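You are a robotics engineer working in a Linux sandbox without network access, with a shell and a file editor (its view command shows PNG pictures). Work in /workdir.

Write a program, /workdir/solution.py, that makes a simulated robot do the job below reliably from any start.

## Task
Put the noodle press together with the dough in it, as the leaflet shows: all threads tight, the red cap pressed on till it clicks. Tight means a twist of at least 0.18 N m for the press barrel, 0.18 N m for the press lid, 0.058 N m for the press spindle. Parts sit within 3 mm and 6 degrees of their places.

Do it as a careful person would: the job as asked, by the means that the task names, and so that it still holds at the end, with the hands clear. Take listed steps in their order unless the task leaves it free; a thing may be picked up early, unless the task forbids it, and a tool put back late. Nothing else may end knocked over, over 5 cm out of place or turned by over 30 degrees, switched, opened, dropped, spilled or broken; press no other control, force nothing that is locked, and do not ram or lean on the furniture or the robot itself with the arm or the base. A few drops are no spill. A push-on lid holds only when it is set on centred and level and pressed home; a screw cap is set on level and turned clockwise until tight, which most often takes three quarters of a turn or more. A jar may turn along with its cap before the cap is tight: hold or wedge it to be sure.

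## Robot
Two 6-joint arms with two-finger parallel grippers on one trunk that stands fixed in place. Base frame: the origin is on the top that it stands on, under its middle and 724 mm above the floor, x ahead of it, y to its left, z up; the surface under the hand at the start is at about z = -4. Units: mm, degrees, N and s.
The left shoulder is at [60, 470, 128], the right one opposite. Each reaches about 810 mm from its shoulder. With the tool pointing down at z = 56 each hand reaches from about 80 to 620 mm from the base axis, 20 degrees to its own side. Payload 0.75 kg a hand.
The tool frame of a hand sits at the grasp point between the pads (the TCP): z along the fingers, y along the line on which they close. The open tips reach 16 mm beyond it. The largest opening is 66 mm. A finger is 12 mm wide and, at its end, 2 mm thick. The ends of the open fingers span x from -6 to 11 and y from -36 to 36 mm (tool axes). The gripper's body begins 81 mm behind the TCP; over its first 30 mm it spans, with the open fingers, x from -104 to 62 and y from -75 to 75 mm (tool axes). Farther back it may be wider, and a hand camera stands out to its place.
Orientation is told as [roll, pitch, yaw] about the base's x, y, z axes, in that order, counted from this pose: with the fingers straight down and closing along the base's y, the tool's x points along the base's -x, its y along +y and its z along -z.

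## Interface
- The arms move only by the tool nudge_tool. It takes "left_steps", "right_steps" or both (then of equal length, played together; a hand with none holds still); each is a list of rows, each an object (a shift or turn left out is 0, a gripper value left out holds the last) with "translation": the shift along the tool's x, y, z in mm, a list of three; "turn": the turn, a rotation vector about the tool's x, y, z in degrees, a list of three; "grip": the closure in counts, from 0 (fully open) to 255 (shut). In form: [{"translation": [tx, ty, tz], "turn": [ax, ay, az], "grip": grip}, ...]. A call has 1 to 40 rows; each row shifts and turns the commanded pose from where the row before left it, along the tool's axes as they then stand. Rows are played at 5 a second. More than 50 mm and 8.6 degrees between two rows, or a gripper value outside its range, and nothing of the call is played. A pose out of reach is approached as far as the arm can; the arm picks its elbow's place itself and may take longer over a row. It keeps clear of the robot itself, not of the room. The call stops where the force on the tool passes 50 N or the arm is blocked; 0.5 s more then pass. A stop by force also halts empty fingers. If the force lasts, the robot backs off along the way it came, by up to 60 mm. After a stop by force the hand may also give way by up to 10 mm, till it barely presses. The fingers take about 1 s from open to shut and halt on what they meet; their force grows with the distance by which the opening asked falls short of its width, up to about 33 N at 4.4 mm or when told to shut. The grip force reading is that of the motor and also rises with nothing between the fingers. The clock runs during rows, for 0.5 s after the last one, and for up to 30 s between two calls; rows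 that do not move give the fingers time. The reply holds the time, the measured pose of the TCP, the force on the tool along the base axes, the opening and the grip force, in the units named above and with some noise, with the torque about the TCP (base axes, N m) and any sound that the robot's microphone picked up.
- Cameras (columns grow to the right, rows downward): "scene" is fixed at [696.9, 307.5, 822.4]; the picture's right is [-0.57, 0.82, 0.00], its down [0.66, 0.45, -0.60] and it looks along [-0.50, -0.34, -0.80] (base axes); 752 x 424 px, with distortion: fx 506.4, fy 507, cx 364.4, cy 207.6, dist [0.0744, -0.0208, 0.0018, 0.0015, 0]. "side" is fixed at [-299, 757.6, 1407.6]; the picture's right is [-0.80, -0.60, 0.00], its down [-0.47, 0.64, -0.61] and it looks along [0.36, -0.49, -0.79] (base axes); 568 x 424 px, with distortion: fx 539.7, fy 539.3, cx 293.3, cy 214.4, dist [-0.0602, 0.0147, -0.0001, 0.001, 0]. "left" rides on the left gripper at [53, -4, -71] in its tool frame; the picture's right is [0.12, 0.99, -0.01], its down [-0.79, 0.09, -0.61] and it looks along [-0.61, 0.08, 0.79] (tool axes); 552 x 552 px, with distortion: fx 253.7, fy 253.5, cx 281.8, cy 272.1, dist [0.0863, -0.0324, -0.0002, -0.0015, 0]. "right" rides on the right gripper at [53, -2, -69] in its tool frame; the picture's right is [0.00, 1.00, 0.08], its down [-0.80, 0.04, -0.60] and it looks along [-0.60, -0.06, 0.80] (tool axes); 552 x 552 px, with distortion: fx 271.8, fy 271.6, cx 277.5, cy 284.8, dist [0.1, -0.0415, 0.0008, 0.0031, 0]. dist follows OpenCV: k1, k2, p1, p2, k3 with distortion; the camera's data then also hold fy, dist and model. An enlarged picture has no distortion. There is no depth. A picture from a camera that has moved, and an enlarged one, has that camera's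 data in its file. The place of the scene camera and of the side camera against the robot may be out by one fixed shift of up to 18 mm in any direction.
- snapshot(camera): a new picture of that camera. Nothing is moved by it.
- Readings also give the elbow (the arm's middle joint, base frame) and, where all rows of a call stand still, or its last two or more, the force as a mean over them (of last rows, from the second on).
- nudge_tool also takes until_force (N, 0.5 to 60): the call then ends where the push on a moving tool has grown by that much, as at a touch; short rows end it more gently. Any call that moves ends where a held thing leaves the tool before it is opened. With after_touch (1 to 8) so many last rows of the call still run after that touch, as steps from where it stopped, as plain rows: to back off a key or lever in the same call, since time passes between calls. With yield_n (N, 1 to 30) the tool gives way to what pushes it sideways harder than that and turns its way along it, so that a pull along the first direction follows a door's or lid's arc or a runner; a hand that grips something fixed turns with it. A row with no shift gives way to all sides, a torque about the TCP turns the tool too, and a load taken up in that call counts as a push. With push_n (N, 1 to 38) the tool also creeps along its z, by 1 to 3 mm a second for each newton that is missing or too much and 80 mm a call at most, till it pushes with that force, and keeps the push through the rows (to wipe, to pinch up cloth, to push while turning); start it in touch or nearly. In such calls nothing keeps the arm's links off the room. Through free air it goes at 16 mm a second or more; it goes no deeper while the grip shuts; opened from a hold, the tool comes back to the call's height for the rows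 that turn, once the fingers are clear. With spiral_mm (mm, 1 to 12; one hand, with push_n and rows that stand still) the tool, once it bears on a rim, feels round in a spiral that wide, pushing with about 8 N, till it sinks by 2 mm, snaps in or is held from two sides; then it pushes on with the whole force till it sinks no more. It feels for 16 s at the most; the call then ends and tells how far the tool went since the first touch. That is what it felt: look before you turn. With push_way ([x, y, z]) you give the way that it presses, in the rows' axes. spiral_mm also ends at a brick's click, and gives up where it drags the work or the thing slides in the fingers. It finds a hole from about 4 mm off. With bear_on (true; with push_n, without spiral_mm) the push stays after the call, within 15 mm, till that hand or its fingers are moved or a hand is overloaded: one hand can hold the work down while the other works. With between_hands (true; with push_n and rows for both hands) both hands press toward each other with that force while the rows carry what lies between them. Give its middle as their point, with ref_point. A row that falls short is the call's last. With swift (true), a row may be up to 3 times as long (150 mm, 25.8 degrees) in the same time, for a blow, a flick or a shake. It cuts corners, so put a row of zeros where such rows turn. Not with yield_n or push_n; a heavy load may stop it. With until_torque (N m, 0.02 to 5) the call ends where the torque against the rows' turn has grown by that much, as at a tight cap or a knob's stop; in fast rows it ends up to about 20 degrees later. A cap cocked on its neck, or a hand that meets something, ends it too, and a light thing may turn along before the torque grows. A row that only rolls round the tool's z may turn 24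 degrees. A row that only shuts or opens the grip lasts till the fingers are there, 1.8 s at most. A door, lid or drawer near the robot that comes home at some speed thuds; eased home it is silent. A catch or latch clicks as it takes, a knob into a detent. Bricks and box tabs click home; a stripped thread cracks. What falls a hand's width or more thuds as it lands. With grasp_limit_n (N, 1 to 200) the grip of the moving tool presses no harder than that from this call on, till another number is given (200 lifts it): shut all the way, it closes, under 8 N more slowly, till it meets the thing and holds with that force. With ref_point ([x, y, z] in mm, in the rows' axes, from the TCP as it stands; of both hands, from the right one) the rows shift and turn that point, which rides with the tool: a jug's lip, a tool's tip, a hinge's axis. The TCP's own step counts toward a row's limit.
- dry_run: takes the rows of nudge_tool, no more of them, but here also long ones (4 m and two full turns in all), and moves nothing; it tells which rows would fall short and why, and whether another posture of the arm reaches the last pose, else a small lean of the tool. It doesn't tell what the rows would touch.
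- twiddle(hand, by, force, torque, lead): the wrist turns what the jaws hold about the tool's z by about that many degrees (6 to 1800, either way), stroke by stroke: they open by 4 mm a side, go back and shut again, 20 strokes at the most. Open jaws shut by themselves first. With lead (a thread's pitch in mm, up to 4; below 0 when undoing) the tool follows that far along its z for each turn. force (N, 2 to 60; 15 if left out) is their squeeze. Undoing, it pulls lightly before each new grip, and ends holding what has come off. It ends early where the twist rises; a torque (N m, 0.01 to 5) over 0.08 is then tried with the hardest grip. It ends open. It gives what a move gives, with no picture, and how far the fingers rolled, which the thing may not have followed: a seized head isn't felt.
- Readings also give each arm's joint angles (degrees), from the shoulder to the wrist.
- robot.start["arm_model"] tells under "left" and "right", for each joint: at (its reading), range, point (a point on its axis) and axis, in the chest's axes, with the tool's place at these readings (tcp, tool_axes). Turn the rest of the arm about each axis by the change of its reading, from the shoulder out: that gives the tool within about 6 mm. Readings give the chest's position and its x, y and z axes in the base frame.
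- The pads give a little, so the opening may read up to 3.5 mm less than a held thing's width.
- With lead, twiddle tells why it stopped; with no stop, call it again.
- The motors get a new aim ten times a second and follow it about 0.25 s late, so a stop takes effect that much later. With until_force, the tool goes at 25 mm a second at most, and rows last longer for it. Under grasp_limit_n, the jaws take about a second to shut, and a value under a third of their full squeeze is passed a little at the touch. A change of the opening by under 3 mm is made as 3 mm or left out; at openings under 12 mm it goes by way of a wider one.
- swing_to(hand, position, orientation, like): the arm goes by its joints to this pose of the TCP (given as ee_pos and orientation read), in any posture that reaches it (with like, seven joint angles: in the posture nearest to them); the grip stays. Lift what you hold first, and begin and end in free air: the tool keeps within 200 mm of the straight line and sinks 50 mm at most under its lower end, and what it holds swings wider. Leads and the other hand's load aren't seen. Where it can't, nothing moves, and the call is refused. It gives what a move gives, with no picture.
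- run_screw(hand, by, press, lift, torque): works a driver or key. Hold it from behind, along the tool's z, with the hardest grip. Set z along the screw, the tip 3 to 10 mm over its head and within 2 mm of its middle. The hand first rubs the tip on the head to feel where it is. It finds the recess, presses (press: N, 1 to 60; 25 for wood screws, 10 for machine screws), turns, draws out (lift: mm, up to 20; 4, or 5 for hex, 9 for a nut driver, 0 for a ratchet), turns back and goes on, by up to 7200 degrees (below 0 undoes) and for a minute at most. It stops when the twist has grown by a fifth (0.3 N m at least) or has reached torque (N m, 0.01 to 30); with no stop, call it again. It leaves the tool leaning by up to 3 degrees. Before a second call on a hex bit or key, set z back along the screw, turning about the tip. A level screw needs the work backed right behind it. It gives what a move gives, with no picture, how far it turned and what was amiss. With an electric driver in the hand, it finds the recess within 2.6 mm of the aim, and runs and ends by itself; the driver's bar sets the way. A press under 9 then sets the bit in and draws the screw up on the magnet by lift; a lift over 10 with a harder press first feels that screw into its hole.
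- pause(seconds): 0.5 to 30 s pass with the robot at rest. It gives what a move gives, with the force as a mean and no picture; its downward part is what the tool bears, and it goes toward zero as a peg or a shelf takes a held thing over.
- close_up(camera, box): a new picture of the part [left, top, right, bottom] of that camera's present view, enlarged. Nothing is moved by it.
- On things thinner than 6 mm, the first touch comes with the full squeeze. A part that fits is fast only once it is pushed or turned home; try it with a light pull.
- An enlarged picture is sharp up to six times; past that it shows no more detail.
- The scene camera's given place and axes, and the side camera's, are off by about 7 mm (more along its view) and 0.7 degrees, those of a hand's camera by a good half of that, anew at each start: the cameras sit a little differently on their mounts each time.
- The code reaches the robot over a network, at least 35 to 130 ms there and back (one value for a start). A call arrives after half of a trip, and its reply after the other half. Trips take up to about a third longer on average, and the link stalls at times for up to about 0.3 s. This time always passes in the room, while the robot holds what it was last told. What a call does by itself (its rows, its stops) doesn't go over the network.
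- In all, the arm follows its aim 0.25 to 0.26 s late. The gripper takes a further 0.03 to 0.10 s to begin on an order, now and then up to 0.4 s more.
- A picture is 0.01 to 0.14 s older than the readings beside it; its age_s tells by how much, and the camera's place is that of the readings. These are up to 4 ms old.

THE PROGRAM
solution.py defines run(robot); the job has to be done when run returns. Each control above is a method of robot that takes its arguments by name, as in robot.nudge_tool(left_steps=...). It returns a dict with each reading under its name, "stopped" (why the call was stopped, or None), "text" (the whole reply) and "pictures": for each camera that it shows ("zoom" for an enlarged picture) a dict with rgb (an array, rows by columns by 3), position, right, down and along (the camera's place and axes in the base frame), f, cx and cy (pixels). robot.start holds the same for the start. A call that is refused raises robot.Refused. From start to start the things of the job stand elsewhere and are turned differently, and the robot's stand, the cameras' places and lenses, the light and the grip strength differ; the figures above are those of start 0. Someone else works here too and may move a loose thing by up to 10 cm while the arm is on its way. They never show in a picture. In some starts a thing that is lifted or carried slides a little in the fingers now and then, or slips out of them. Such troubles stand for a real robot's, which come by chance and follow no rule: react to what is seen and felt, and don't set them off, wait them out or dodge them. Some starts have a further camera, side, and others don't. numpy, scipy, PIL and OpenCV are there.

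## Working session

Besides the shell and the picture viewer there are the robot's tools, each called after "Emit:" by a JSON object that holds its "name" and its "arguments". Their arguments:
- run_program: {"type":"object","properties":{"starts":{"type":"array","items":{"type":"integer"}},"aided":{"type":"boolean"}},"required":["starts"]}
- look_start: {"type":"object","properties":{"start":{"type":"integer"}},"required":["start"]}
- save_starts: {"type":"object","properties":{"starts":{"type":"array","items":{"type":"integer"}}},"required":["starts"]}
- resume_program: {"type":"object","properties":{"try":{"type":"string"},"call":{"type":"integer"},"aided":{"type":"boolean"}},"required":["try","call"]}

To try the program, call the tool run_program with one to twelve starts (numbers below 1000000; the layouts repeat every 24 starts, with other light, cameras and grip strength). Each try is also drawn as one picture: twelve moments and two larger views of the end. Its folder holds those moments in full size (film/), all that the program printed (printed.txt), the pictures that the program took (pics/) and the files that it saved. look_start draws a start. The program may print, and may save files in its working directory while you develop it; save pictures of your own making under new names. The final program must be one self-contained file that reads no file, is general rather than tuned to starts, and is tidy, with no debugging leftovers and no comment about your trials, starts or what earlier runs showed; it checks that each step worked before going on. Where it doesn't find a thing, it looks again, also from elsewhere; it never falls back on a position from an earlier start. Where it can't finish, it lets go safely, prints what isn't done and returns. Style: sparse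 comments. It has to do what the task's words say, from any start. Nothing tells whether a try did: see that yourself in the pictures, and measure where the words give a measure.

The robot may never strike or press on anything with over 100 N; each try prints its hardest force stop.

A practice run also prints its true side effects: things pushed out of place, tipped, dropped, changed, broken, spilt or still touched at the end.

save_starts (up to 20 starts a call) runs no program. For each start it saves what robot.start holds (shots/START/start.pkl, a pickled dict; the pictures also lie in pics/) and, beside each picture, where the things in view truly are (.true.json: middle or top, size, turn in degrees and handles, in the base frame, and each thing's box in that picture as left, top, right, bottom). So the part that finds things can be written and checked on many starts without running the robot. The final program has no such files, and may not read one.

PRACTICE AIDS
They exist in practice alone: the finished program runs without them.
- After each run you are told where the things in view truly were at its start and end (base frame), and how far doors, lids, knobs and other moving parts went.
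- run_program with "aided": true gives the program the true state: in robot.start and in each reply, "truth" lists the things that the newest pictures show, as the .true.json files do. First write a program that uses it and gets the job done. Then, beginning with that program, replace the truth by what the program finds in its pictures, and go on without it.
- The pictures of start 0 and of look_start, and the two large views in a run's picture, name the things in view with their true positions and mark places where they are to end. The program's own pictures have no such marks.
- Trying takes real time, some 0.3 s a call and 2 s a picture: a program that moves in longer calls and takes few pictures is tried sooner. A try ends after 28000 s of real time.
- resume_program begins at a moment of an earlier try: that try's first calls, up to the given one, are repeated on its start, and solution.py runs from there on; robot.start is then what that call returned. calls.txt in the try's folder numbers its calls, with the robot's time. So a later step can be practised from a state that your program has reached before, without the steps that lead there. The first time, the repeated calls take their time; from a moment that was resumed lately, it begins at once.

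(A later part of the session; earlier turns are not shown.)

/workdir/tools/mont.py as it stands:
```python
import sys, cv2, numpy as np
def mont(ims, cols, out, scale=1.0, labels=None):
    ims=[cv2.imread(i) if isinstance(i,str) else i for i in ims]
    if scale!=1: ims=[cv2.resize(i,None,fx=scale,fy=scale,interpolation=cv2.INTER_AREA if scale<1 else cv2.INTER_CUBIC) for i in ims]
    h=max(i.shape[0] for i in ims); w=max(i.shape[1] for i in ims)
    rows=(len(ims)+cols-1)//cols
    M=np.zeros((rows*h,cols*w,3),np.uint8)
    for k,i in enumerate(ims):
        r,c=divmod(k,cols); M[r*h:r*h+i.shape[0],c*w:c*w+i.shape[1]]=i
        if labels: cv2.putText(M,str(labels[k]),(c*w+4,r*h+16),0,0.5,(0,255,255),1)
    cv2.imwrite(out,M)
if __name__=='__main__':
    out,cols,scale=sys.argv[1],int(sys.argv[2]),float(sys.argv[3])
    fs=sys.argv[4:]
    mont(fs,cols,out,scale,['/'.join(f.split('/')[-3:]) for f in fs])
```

View /workdir/v/a.jpg

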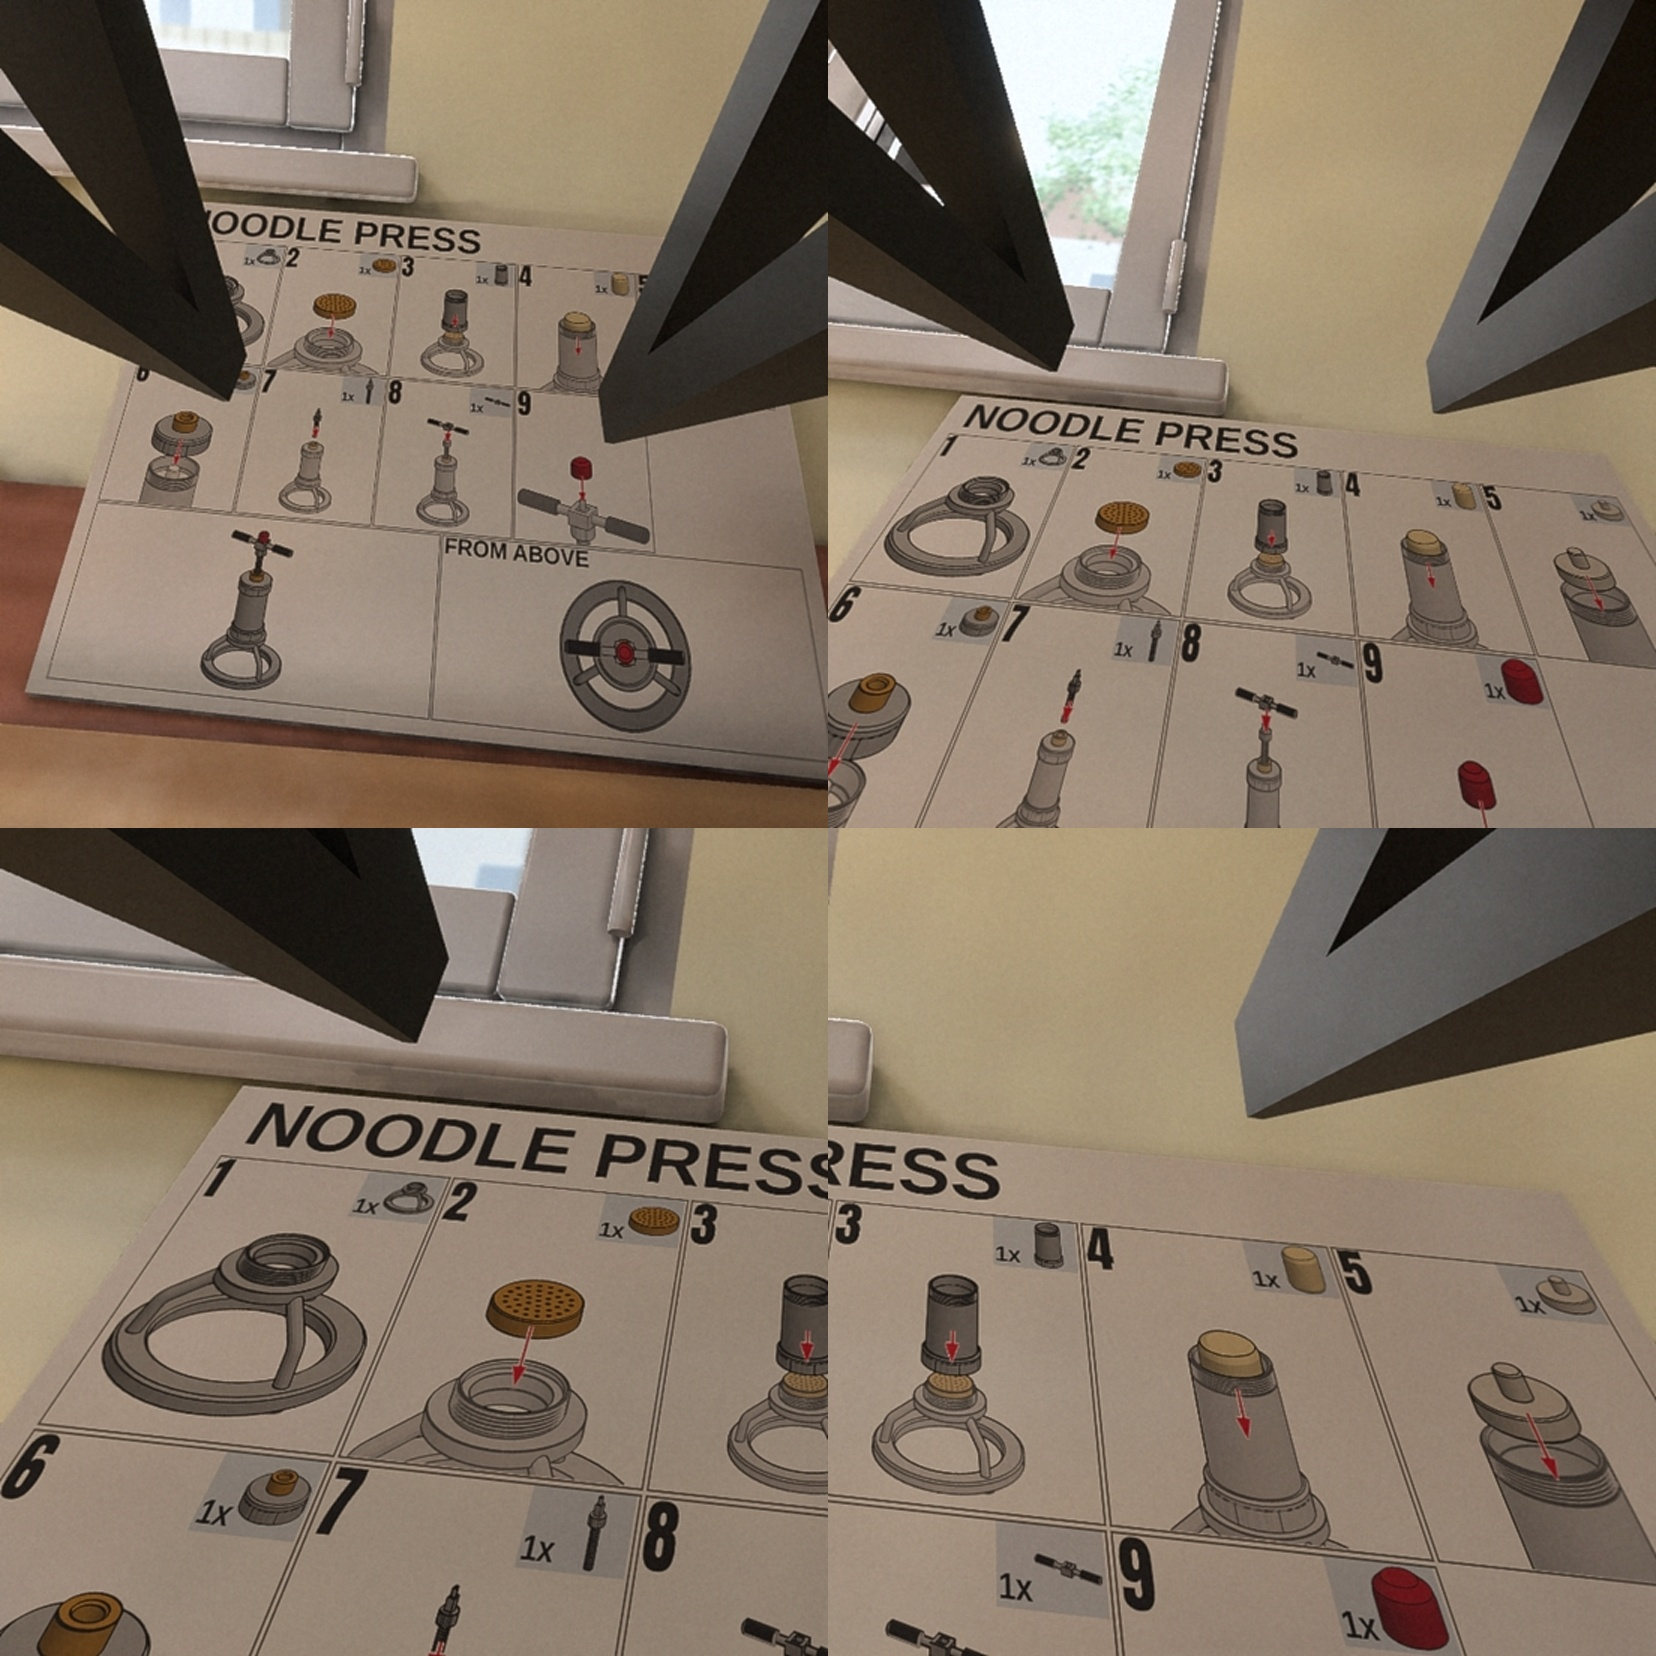

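View /workdir/v/b.jpg

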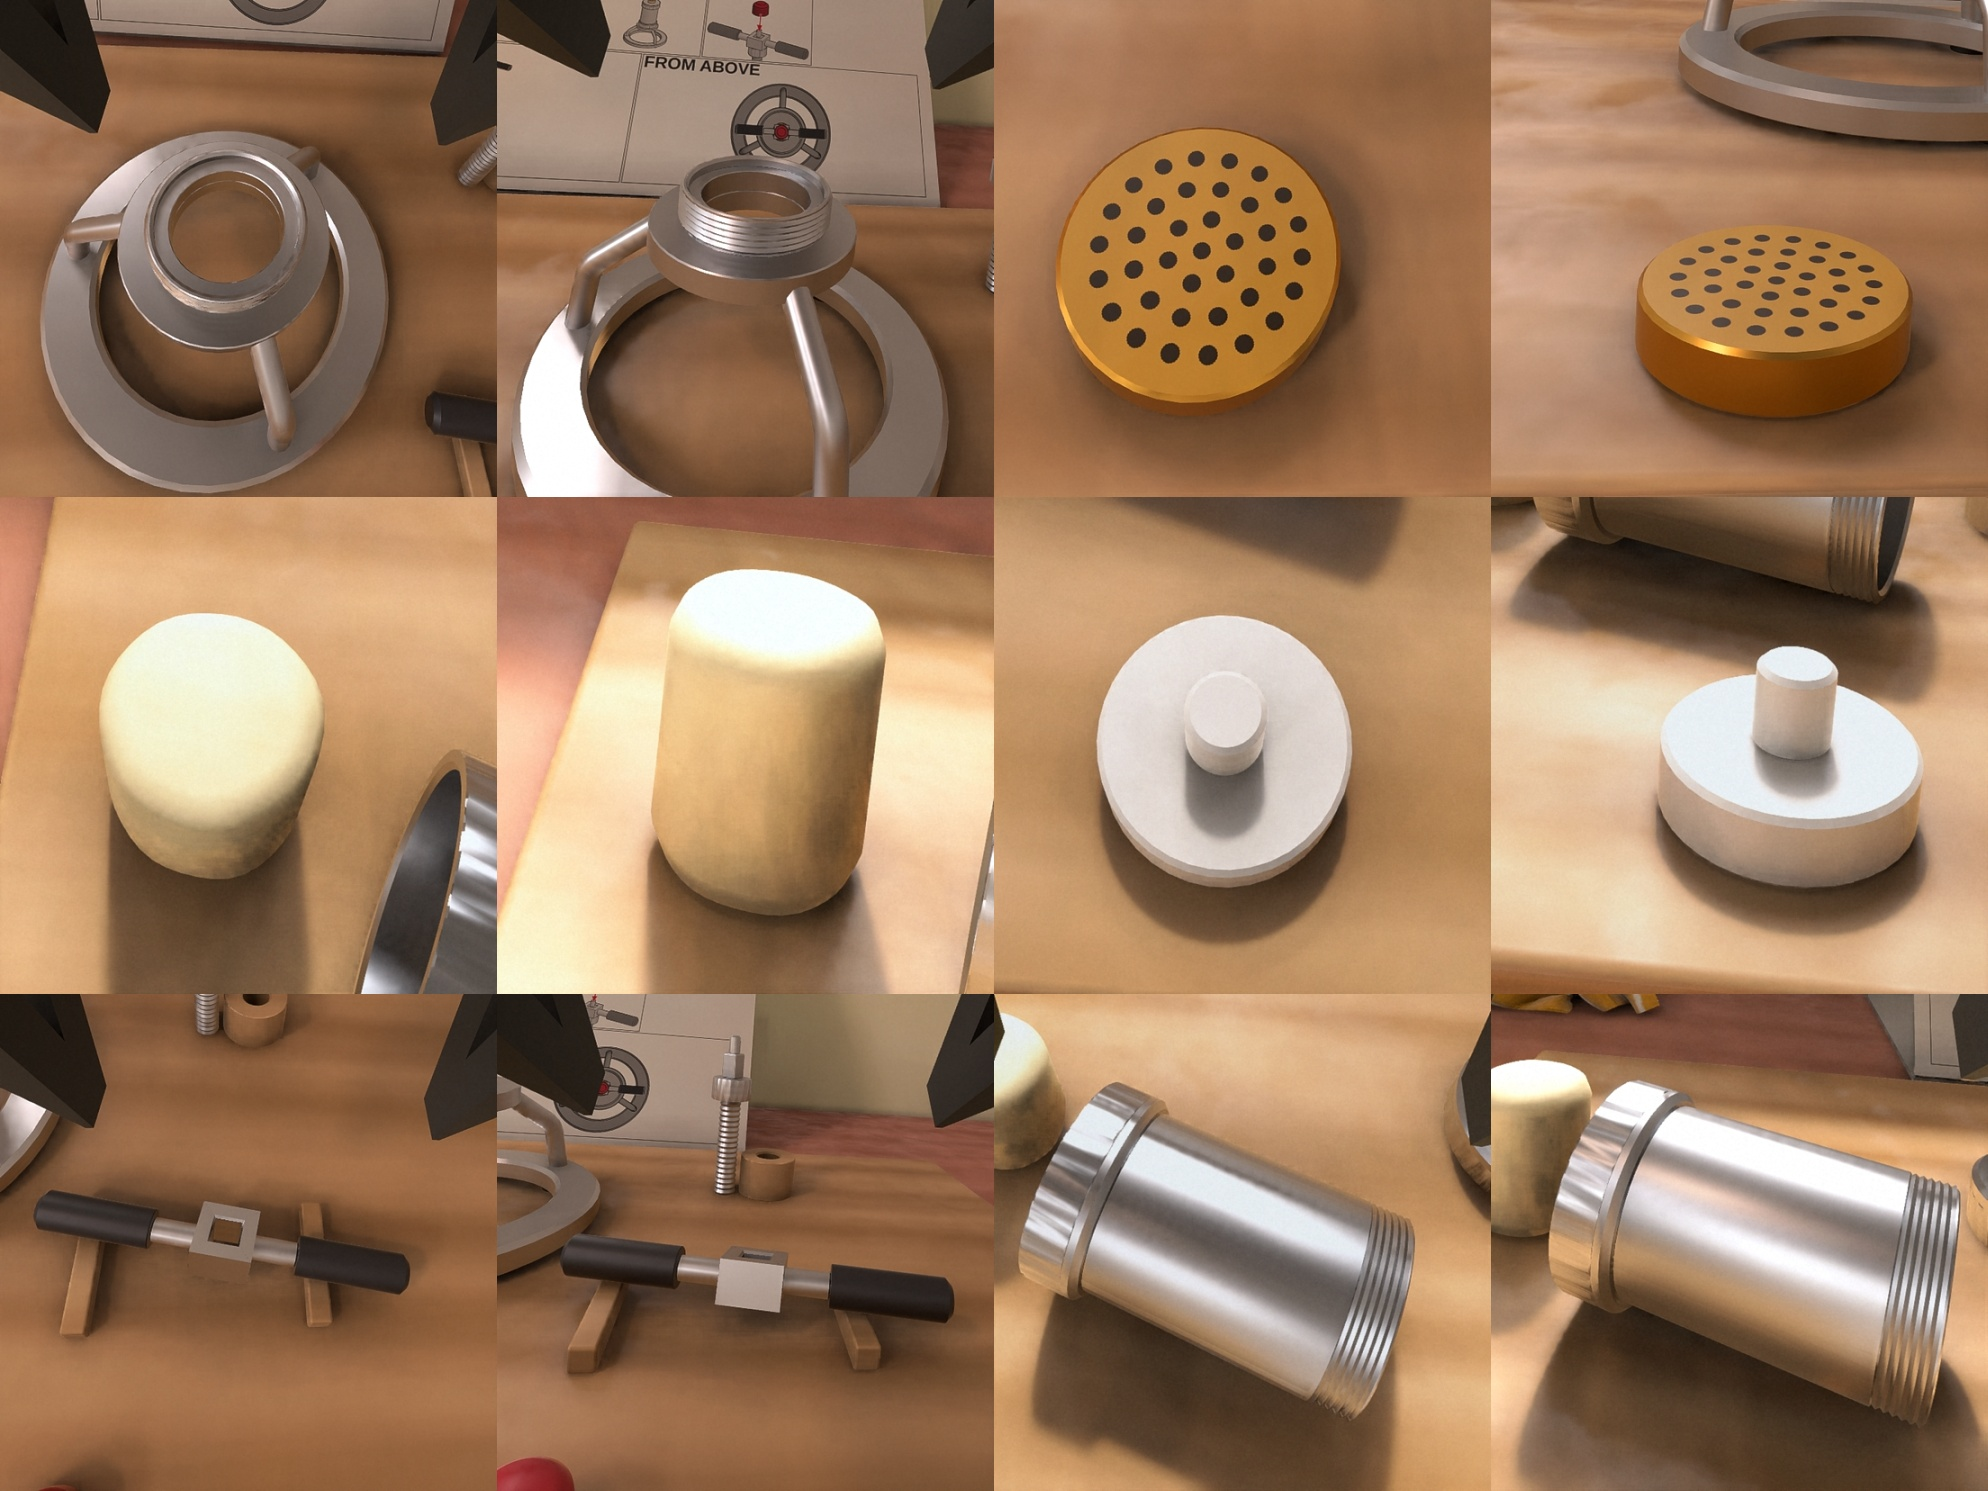

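View /workdir/v/c.jpg

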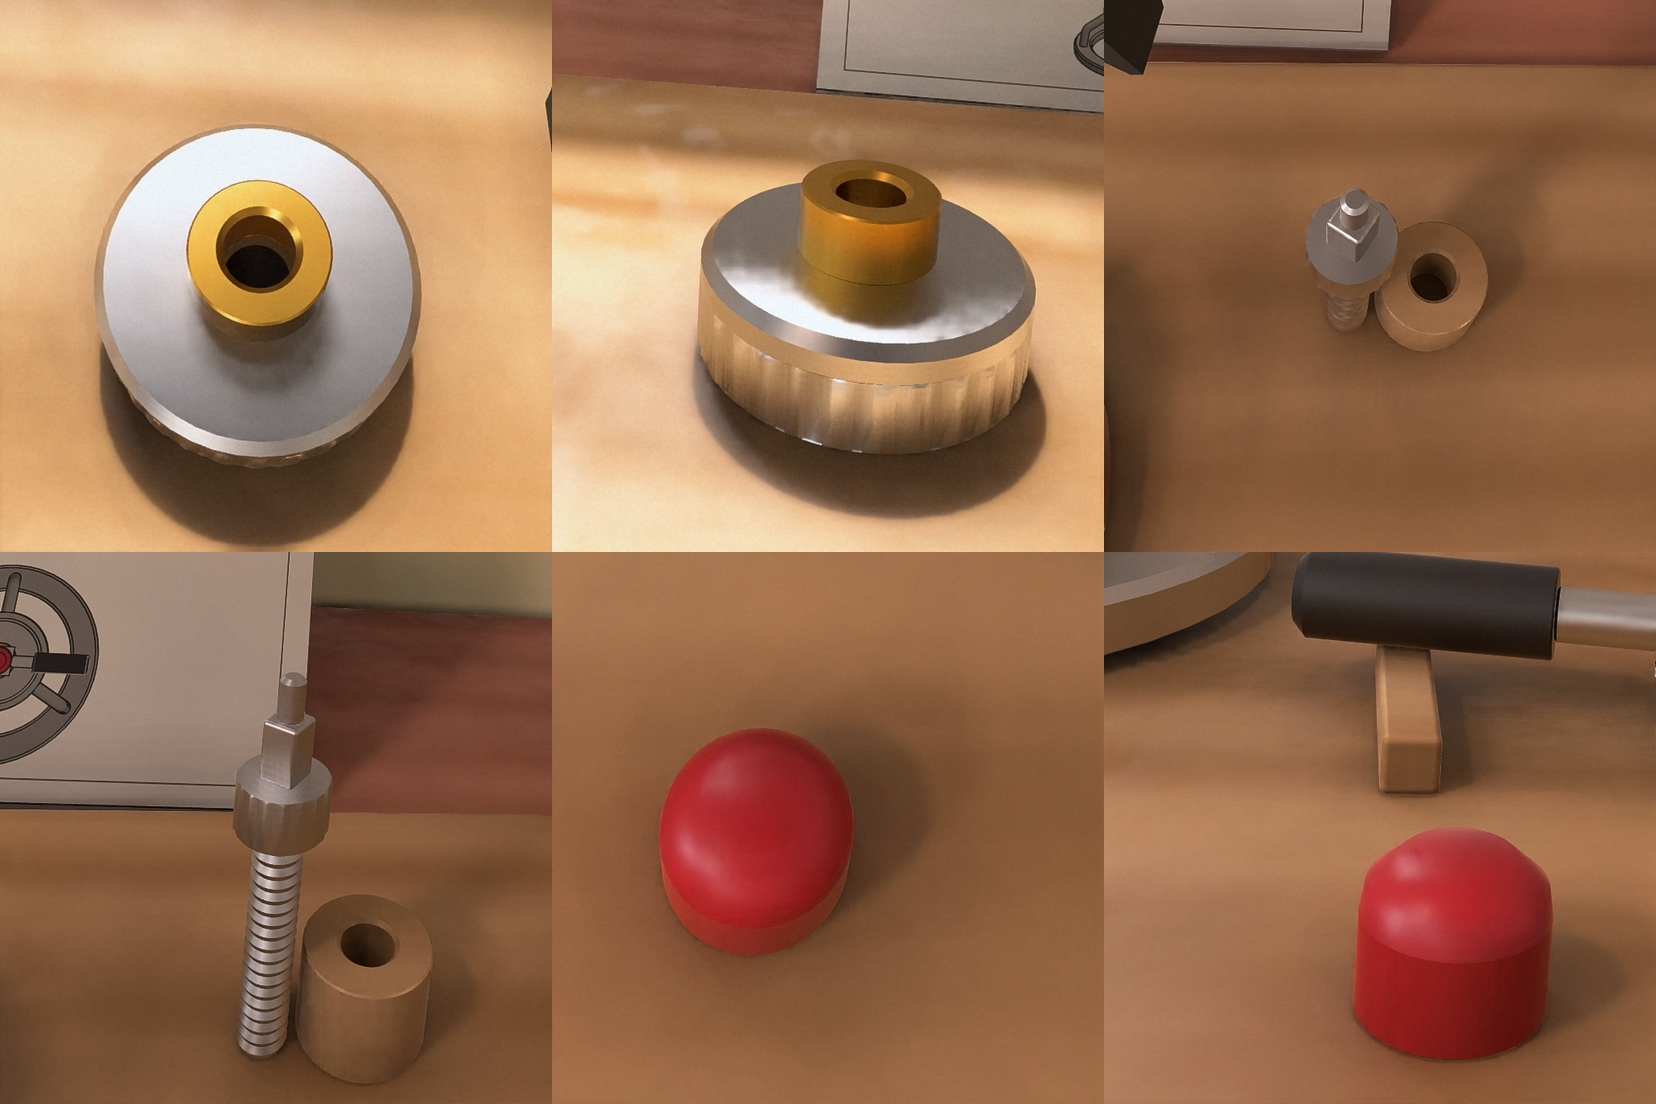

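```bash
cd /workdir
cat > src/x1.py <<'E'
import numpy as np, cv2, pickle, time
from scipy.spatial.transform import Rotation as Rot
R0=np.diag([-1.,1,-1])
def ori2R(o): return Rot.from_euler('xyz',o,degrees=True).as_matrix()@R0
def R2ori(R): return Rot.from_matrix(R@R0).as_euler('xyz',degrees=True)
def run(robot):
    T={t['name']:t for t in robot.start['truth']}
    log=[]
    def call(n,**k):
        try: r=getattr(robot,n)(**k)
        except robot.Refused as e:
            print('refused',n,k,e); return None
        q=dict(r); q['pictures']={c:{a:(b if a!='rgb' else cv2.imencode('.png',b)[1]) for a,b in p.items()} for c,p in r.get('pictures',{}).items()}
        log.append((n,k,q)); return r
    rng=np.random.default_rng(int(T['press lid']['centre'][0]))
    print(call('dry_run',left_steps=[{'translation':[10,0,0]}])['text'])
    print(call('dry_run',left_steps=[{'translation':[-600,0,0]}])['text'])
    r=call('close_up',camera='left',box=[0,0,552,276]); print(r['text'],r['pictures']['zoom']['rgb'].shape)
    r=call('close_up',camera='scene',box=[100,100,200,200]); print(r['text'],r['pictures']['zoom']['rgb'].shape)
    st=np.array(T['noodle press stand']['centre'])
    for h,sg in (('left',1),('right',-1)):
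        o='right' if h=='left' else 'left'
        call('swing_to',hand=o,position=[300,-470*sg,280],orientation=[0,0,0])
        yaw=0
        for i in range(50):
            yaw=np.clip(yaw+rng.uniform(-70,70),-150,150)
            y=yaw-55*sg
            tilt=rng.normal(0,1,2)*(4 if i%3 else 16)
            R=Rot.from_euler('xyz',[*tilt,y],degrees=True).as_matrix()@R0
            z=rng.uniform(150,260)
            aim=st+[rng.uniform(-70,0),rng.uniform(-20,90)*sg,0]
            d=R@np.array([-0.25,0,1]); cam=aim-d*(z+70-aim[2])/-d[2]
            p=cam-R@[53,0,-70]; p[0]=min(p[0],430)
            if not call('swing_to',hand=h,position=p.tolist(),orientation=R2ori(R).tolist(),like=[50,10,0,70,0,90,float(sg*yaw)]): continue
            call('pause',seconds=0.5)
            call('close_up',camera=h,box=[0,0,552,552])
            call('close_up',camera=h,box=[126,0,426,300])
        for g in (0,60,120,180,230,255,0):
            call('nudge_tool',**{h+'_steps':[{'grip':g},{},{}]})
            call('close_up',camera=h,box=[0,0,552,552])
            call('close_up',camera=h,box=[126,130,426,430])
        call('swing_to',hand=h,position=[300,470*sg,280],orientation=[0,0,0])
    s=dict(robot.start); s.pop('pictures')
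    pickle.dump((s,log),open('log.pkl','wb'))
E
cp src/x1.py solution.py; df -h . | tail -1
```

```text
/dev/vda        252G  1.6G   80G   2% /
```

Emit:
{"name": "run_program", "arguments": {"starts": [2,4,11], "aided": true}}

```text
start 2: the program ran to its end; ended at 210 s after 348 calls; force stops 0; side effects: none; picture: runs/004_start2/film.png
truly, at the start (base frame, mm): noodle press stand middle [343.0, -61.0, 47.0], turned 5.0 degrees; brass noodle die middle [214.0, 89.0, 16.0], turned -26.0 degrees; noodle dough middle [482.0, 29.0, 36.0], turned -49.0 degrees; white piston middle [222.0, 203.0, 24.0], turned -62.0 degrees; black cross handle middle [316.0, -270.0, 26.0], turned 90.0 degrees; press barrel middle [452.0, 265.0, 40.0], turned -63.0 degrees; press lid middle [370.0, -181.0, 26.0], turned -115.0 degrees; press spindle middle [421.0, -266.0, 56.0], turned 99.0 degrees; red end cap middle [278.0, 153.0, 19.0], turned 11.0 degrees; beech board middle [357.0, -27.0, 16.0], turned -90.0 degrees; noodle press leaflet middle [621.0, -42.0, 133.0], turned -90.0 degrees
truly, at the end (base frame, mm): noodle press stand middle [343.0, -61.0, 47.0], turned 5.0 degrees; brass noodle die middle [214.0, 89.0, 16.0], turned -26.0 degrees; noodle dough middle [482.0, 29.0, 36.0], turned -49.0 degrees; white piston middle [222.0, 203.0, 24.0], turned -62.0 degrees; black cross handle middle [316.0, -270.0, 26.0], turned 90.0 degrees; press barrel middle [452.0, 265.0, 40.0], turned -63.0 degrees; press lid middle [370.0, -181.0, 26.0], turned -115.0 degrees; press spindle middle [421.0, -266.0, 56.0], turned 99.0 degrees; red end cap middle [278.0, 153.0, 19.0], turned 11.0 degrees; napkin middle [662.0, 422.0, 21.0], its own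 corners [[618.0, 306.0, 9.0], [655.0, 385.0, 0.0], [696.0, 512.0, 0.0], [610.0, 397.0, 26.0]], 17% lying open
224, 13.902274372805778], 'like': [50, 10, 0, 70, 0, 90, 68.90227437280578]} it found no way there; nothing moved
refused swing_to {'hand': 'left', 'position': [300.9912095002465, -46.01638881807885, 155.9190888910423], 'orientation': [9.377176945873842, -2.9239366498861603, 7.392314689409757], 'like': [50, 10, 0, 70, 0, 90, 62.39231468940976]} it found no way there; nothing moved
refused swing_to {'hand': 'left', 'position': [245.0525210828873, -87.00369316244088, 178.95127823575112], 'orientation': [1.7457594844445148, -20.37204385673388, 46.71764676452124], 'like': [50, 10, 0, 70, 0, 90, 101.71764676452123]} it found no way there; nothing moved
refused swing_to {'hand': 'left', 'position': [323.9414556897782, 3.272599229646307, 256.59813667085126], 'orientation': [3.2232116226002385, 2.0280151859012348, 28.877688436004803], 'like': [50, 10, 0, 70, 0, 90, 83.8776884360048]} it found no way there; nothing moved
refused swing_to {'hand': 'left', 'position': [292.7110286683379, -82.87269919789682, 248.52352039787166], 'orientation': [3.369299115861477, -4.750709776617056, 63.81324673879686], 'like': [50, 10, 0, 70, 0, 90, 118.81324673879686]} it found no way there; nothing moved
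refused swing_to {'hand': 'left', 'position': [287.4608206161911, -77.87299883875244, 227.03582434489], 'orientation': [-2.6167320419799283, -4.383053609083784, 52.08019987332905], 'like': [50, 10, 0, 70, 0, 90, 107.08019987332904]} it found no way there; nothing moved
refused swing_to {'hand': 'right', 'position': [418.2715069067275, -60.8252255154371, 232.45788945891883], 'orientation': [27.056607661129945, -4.371701264823546, 123.63813783756552], 'like': [50, 10, 0, 70, 0, 90, -68.63813783756548]} it found no way there; nothing moved
refused swing_to {'hand': 'right', 'position': [290.4533794385547, -32.183226762478704, 226.29442456614805], 'orientation': [25.392773232290587, 2.3798328193306073, -155.0], 'like': [50, 10, 0, 70, 0, 90, -150.0]} it found no way there; nothing moved
refused swing_to {'hand': 'right', 'position': [322.712929772404, -25.795761655975145, 256.9799156069256], 'orientation': [10.075821385738358, 3.163599699857701, -155.0], 'like': [50, 10, 0, 70, 0, 90, -150.0]} it found no way there; nothing moved
refused swing_to {'hand': 'right', 'position': [246.42052455684484, 88.64143853975065, 202.17493395450325], 'orientation': [51.22151438261774, 6.054980544451831, -154.99999999999997], 'like': [50, 10, 0, 70, 0, 90, -150.0]} it found no way there; nothing moved

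start 4: the program ran to its end; ended at 227 s after 369 calls; force stops 0; side effects: none; picture: runs/004_start4/film.png
truly, at the start (base frame, mm): noodle press stand middle [323.0, 31.0, 40.0], turned 74.0 degrees; brass noodle die middle [186.0, 118.0, 10.0], turned -51.0 degrees; noodle dough middle [413.0, 292.0, 29.0], turned -147.0 degrees; white piston middle [206.0, 318.0, 18.0], turned 42.0 degrees; black cross handle middle [273.0, -245.0, 17.0], turned -49.0 degrees; press barrel middle [339.0, 304.0, 33.0], turned 108.0 degrees; press lid middle [372.0, -154.0, 20.0], turned 41.0 degrees; press spindle middle [395.0, -258.0, 48.0], turned 152.0 degrees; red end cap middle [163.0, -159.0, 13.0], turned -95.0 degrees; beech board middle [328.0, -2.0, 10.0], turned -93.0 degrees; noodle press leaflet middle [591.0, -29.0, 127.0], turned -93.0 degrees
truly, at the end (base frame, mm): noodle press stand middle [323.0, 31.0, 40.0], turned 74.0 degrees; brass noodle die middle [186.0, 118.0, 10.0], turned -51.0 degrees; noodle dough middle [413.0, 292.0, 29.0], turned -147.0 degrees; white piston middle [206.0, 318.0, 18.0], turned 42.0 degrees; black cross handle middle [273.0, -245.0, 17.0], turned -49.0 degrees; press barrel middle [339.0, 304.0, 33.0], turned 108.0 degrees; press lid middle [372.0, -154.0, 20.0], turned 41.0 degrees; press spindle middle [395.0, -258.0, 48.0], turned 152.0 degrees; red end cap middle [163.0, -159.0, 13.0], turned -95.0 degrees; napkin middle [651.0, 433.0, 15.0], its own corners [[603.0, 319.0, 4.0], [643.0, 396.0, -5.0], [690.0, 522.0, -5.0], [599.0, 411.0, 20.0]], 17% lying open
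]} it found no way there; nothing moved
refused swing_to {'hand': 'right', 'position': [287.67630631714985, 33.46164901441561, 238.51421684249596], 'orientation': [-2.4161548292299853, -4.79269778456415, 14.724538149698292], 'like': [50, 10, 0, 70, 0, 90, 40.27546185030171]} it found no way there; nothing moved
refused swing_to {'hand': 'right', 'position': [245.43074271078666, 55.51811466487804, 166.59538437947722], 'orientation': [-8.088506583019184, -1.2179771777625152, 36.42763399648278], 'like': [50, 10, 0, 70, 0, 90, 18.572366003517217]} it found no way there; nothing moved
refused swing_to {'hand': 'right', 'position': [284.3058647759341, 15.81288920700544, 215.43844870337057], 'orientation': [-0.6988657626429251, 7.708298059492534, -17.69727404027508], 'like': [50, 10, 0, 70, 0, 90, 72.69727404027508]} it found no way there; nothing moved
refused swing_to {'hand': 'right', 'position': [366.31329073580656, -12.596910170282698, 170.8380279573397], 'orientation': [-23.287273968534866, 29.01111519720346, -31.9531813445129], 'like': [50, 10, 0, 70, 0, 90, 86.9531813445129]} it found no way there; nothing moved
refused swing_to {'hand': 'right', 'position': [319.7473224796214, 19.491312937848626, 186.45764116618187], 'orientation': [-1.0765098965099895, -1.3202670910902785, -55.81399241607617], 'like': [50, 10, 0, 70, 0, 90, 110.81399241607618]} it found no way there; nothing moved
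refused swing_to {'hand': 'right', 'position': [285.76691239064695, 181.44167248463785, 200.948675118723], 'orientation': [-32.83401662378907, -25.43666241999997, -32.421731195143145], 'like': [50, 10, 0, 70, 0, 90, 87.42173119514314]} it found no way there; nothing moved
refused swing_to {'hand': 'right', 'position': [329.0851496705931, 35.18369173070513, 164.36065445526077], 'orientation': [-3.46857409777009, 6.948336871952702, 28.420081025938572], 'like': [50, 10, 0, 70, 0, 90, 26.579918974061428]} it found no way there; nothing moved
refused swing_to {'hand': 'right', 'position': [314.48684965289044, 5.374685235384391, 237.99351558096976], 'orientation': [-1.584979605385445, 8.138623852102878, -61.570162344029036], 'like': [50, 10, 0, 70, 0, 90, 116.57016234402904]} it found no way there; nothing moved
refused swing_to {'hand': 'right', 'position': [317.30126731040326, 31.698348361576954, 169.00376813321782], 'orientation': [-1.4880221630893147, -2.45663239271959, -86.09449749073138], 'like': [50, 10, 0, 70, 0, 90, 141.09449749073138]} it found no way there; nothing moved

start 11: the program ran to its end; ended at 224 s after 354 calls; force stops 0; side effects: none; picture: runs/004_start11/film.png
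truly, at the start (base frame, mm): noodle press stand middle [353.0, 27.0, 38.0], turned -87.0 degrees; brass noodle die middle [266.0, 199.0, 8.0], turned 134.0 degrees; noodle dough middle [390.0, 152.0, 27.0], turned 60.0 degrees; white piston middle [229.0, 309.0, 15.0], turned 24.0 degrees; black cross handle middle [258.0, -221.0, 17.0], turned -97.0 degrees; press barrel middle [459.0, 332.0, 31.0], turned 41.0 degrees; press lid middle [331.0, -112.0, 17.0], turned 163.0 degrees; press spindle middle [364.0, -230.0, 47.0], turned 144.0 degrees; red end cap middle [203.0, 194.0, 11.0], turned -49.0 degrees; beech board middle [327.0, 12.0, 8.0], turned -97.0 degrees; noodle press leaflet middle [615.0, -29.0, 124.0], turned -95.0 degrees
truly, at the end (base frame, mm): noodle press stand middle [353.0, 27.0, 38.0], turned -87.0 degrees; brass noodle die middle [266.0, 199.0, 8.0], turned 134.0 degrees; noodle dough middle [390.0, 152.0, 27.0], turned 60.0 degrees; white piston middle [229.0, 309.0, 15.0], turned 24.0 degrees; black cross handle middle [258.0, -221.0, 17.0], turned -97.0 degrees; press barrel middle [459.0, 332.0, 31.0], turned 41.0 degrees; press lid middle [331.0, -112.0, 17.0], turned 163.0 degrees; press spindle middle [364.0, -230.0, 47.0], turned 144.0 degrees; red end cap middle [203.0, 194.0, 11.0], turned -49.0 degrees
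0]} it found no way there; nothing moved
refused swing_to {'hand': 'right', 'position': [316.92671575074195, -3.5435238640378373, 238.07331559527836], 'orientation': [2.4918459445141936, -3.374879763612502, 100.83544733110452], 'like': [50, 10, 0, 70, 0, 90, -45.83544733110453]} it found no way there; nothing moved
refused swing_to {'hand': 'right', 'position': [333.50077946016177, 28.790628839770267, 163.28515627850248], 'orientation': [-4.669885117907601, 23.38153138601734, 63.622176364480566], 'like': [50, 10, 0, 70, 0, 90, -8.622176364480573]} it found no way there; nothing moved
refused swing_to {'hand': 'right', 'position': [305.33554126553827, -30.61414686799123, 244.24321011663432], 'orientation': [1.1351388421159667, 5.432132797294769, 51.570941170966435], 'like': [50, 10, 0, 70, 0, 90, 3.429058829033565]} it found no way there; nothing moved
refused swing_to {'hand': 'right', 'position': [342.65588149990134, 22.93295906558711, 166.71176980653183], 'orientation': [-0.7358129264208264, 0.7369742558707377, 78.13322716436525], 'like': [50, 10, 0, 70, 0, 90, -23.133227164365245]} it found no way there; nothing moved
refused swing_to {'hand': 'right', 'position': [324.6778783371536, 20.96140137138788, 234.28310750168242], 'orientation': [-1.6059433048899276, -0.30775476309621597, 91.75108853173116], 'like': [50, 10, 0, 70, 0, 90, -36.75108853173115]} it found no way there; nothing moved
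refused swing_to {'hand': 'right', 'position': [316.59871344252275, 5.709832775909845, 211.88127798768176], 'orientation': [-1.7271049992627496, -5.184789477081282, -18.937165052418866], 'like': [50, 10, 0, 70, 0, 90, 73.93716505241886]} it found no way there; nothing moved
refused swing_to {'hand': 'right', 'position': [315.24838335591033, 23.560900716741756, 205.52992283905064], 'orientation': [-5.23732199521838, -0.06879220470709217, -5.852979578929536], 'like': [50, 10, 0, 70, 0, 90, 60.852979578929535]} it found no way there; nothing moved
refused swing_to {'hand': 'right', 'position': [342.2114892847261, 44.998787870082154, 174.43296193606324], 'orientation': [-3.372621751797056, -7.06200916683775, -73.37866163039389], 'like': [50, 10, 0, 70, 0, 90, 128.37866163039388]} it found no way there; nothing moved
refused swing_to {'hand': 'right', 'position': [430.0, 43.883065922324896, 242.4700158050241], 'orientation': [-31.633410897519646, 0.2910375990643936, -75.47088595943084], 'like': [50, 10, 0, 70, 0, 90, 130.47088595943083]} it found no way there; nothing moved
```

```bash
cd /workdir; ls runs/004_start2; head -8 runs/004_start2/printed.txt | cut -c1-400; grep -c refused runs/004_*/printed.txt; grep refused runs/004_*/printed.txt | sed 's/.*}//' | sort | uniq -c; python3 - <<'E'
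import pickle,numpy as np
np.set_printoptions(precision=1,suppress=True,linewidth=200)
s,log=pickle.load(open('runs/004_start4/log.pkl','rb'))
for n,k,r in [l for l in log if l[0]=='swing_to'][:24]:
    h=k['hand'];print(r['t'],h,np.array(k['position']),np.array(k['orientation']),np.array(r[h+'_ee_pos'])-k['position'],r[h+'_joint angles'],r['stopped'])
E
```

```text
calls.txt
film
film.png
log.pkl
pics
printed.txt
solution.py
every row is in reach
left hand would fall short: row 1 (row 1: joint 5 at its end (1 is at the shoulder); short by 560.0 mm and 0.0 degrees; no clear posture reaches the last pose from here)
1.04 times; it has an f, cx and cy of its own (552, 552, 3)
4.22 times; it has an f, cx and cy of its own (421, 752, 3)
refused swing_to {'hand': 'left', 'position': [151.01738379584236, -147.2327547816416, 248.56391827715456], 'orientation': [20.368596231794825, -23.77438265142674, -8.715153301955297], 'like': [50, 10, 0, 70, 0, 90, 46.2848466980447]} it found no way there; nothing moved
refused swing_to {'hand': 'left', 'position': [348.5129948371092, 16.50701108755642, 278.8005257514515], 'orientation': [6.540114578630762, -18.646287423487863, -139.22816748320125], 'like': [50, 10, 0, 70, 0, 90, -84.22816748320128]} it found no way there; nothing moved
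refused swing_to {'hand': 'left', 'position': [332.0926218220758, -35.93119453243995, 223.88352605687857], 'orientation': [0.08306538121219023, 2.0958293724521564, -131.6417299586379], 'like': [50, 10, 0, 70, 0, 90, -76.64172995863791]} it found no way there; nothing moved
refused swing_to {'hand': 'left', 'position': [323.37248308222973, -2.3598237777277333, 241.96395227535817], 'orientation': [-1.6657497941083443, -4.134282911276963, -150.7423566744967], 'like': [50, 10, 0, 70, 0, 90, -95.74235667449673]} it found no way there; nothing moved
runs/004_start11/printed.txt:32
runs/004_start2/printed.txt:34
runs/004_start4/printed.txt:27
     93  it found no way there; nothing moved
2.0 right [ 300 -470  280] [0 0 0] [ 1.7  1.  -3.3] [0.4, -20.8, 0.0, 101.8, -0.1, 100.1, 0.4] None
3.0 left [330.7  71.7 150.9] [  6.5   5.7 -26.9] [ 0.3  0.5 -4. ] [56.8, 32.7, 0.0, 58.1, -2.5, 98.1, 29.9] None
5.1 left [312.9  40.8 153.6] [  4.5   0.8 -42.7] [ -0.7  -0.2 -15. ] [61.1, 32.8, 0.0, 59.2, -3.8, 92.3, 18.6] None
7.2 left [253.6  33.6 210.1] [  2.4   0.4 -42. ] [ -0.2  -0.2 -21. ] [67.0, 27.9, 0.0, 57.8, -2.1, 98.6, 24.2] None
9.8 left [339.9  68.1 139.6] [-8.7 22.  25.4] [  0.7   1.4 -13.7] [45.8, 27.1, 0.0, 74.1, 23.4, 80.0, 68.1] None
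12.2 left [267.4  85.6 246.3] [ 1.2 -1.3  4.6] [  1.1  -0.7 -18.5] [62.1, 18.3, 0.0, 65.4, -1.1, 99.6, 66.9] None
14.4 left [312.2  82.3 159. ] [-3.1 10.7  5.7] [ 0.7  1.8 -3.6] [52.3, 23.3, 0.0, 72.1, 10.4, 88.1, 57.9] None
16.6 left [270.8  80.4 211.5] [-2.4  1.7 -8. ] [ -0.6  -2.9 -13.6] [60.4, 17.6, 0.0, 72.1, 3.2, 91.0, 52.9] None
18.9 left [262.   50.7 230.3] [-2.5  2.6 15.5] [ 1.6  3.3 -9. ] [62.5, 21.1, 0.0, 62.3, 3.2, 96.2, 78.2] None
21.7 left [296.  158.3 222.2] [-9.2 26.5 82.3] [-0.8 -1.5 -8.9] [45.9, -8.1, 0.0, 106.0, 16.4, 60.4, 124.2] None
24.3 left [241.6  73.  231. ] [-4.2  3.4 52.6] [-0.3  2.6 -9.1] [64.7, 11.8, 0.0, 76.0, 1.3, 88.1, 118.0] None
27.3 left [327.1 226.6 205.1] [13.3 50.1 89.2] [ 0.3  0.2 -9.6] [16.9, -1.2, 0.0, 112.2, 52.3, 78.8, 84.7] None
30.3 left [284.7  88.8 252. ] [ 4.1 -1.6 26.4] [-0.6  0.9 -8.4] [60.2, 21.6, 0.0, 57.4, -1.6, 106.4, 85.9] None
32.5 left [296.8  77.1 196.6] [ 5.3  6.9 36.7] [ 0.1 -0.  -3.2] [56.0, 24.4, 0.0, 62.9, 6.9, 98.3, 92.4] None
35.4 left [242.3  55.5 236.4] [-17.6   2.6  95. ] [  1.2  -1.9 -13.8] [73.4, 15.4, 0.0, 72.4, -16.6, 87.9, 168.2] None
37.8 left [297.5  66.  235.7] [ 1.2 -5.9 95. ] [-0.6  1.1 -8.8] [60.3, 29.4, 0.0, 48.2, -1.9, 109.4, 155.2] None
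40.4 left [281.3  78.  162.3] [-4.1  0.8 95. ] [  1.5   0.  -13.4] [61.8, 18.7, 0.0, 79.9, -3.3, 80.8, 157.2] None
42.9 left [256.6 106.1 188.8] [-15.   20.8  76.5] [ -1.   -1.4 -10.3] [60.7, -3.3, 0.0, 106.8, 3.0, 52.8, 138.7] None
46.3 left [295.9  17.8 230.1] [ 1.9 -0.8 22. ] [ 1.3  1.5 -9.7] [62.6, 39.8, 0.0, 30.9, -0.9, 112.7, 84.7] None
48.8 left [282.1  72.7 227.6] [  3.    1.8 -13.2] [ -0.9  -3.5 -14.5] [61.4, 24.5, 0.0, 58.7, -0.8, 102.2, 48.0] None
51.1 left [348.1  54.1 178.9] [ 0.2 11.8 26. ] [ -1.    3.  -10.3] [50.8, 34.1, 0.0, 51.9, 11.1, 98.4, 77.8] None
53.8 left [272.4  26.6 211.6] [-1.6  2.  73.4] [  1.5  -1.9 -16.5] [64.2, 27.9, 0.0, 56.4, 0.4, 95.0, 137.2] None
56.0 left [310.5  74.4 191. ] [ 9.3 -4.9 95. ] [ 0.9  2.8 -8.3] [55.1, 30.0, 0.0, 56.1, 5.5, 103.9, 151.2] None
58.8 left [295.   58.2 206.2] [ 3.2  4.4 29.9] [  2.5  -0.9 -17.4] [58.3, 28.7, 0.0, 56.6, 4.4, 100.3, 89.3] None
```

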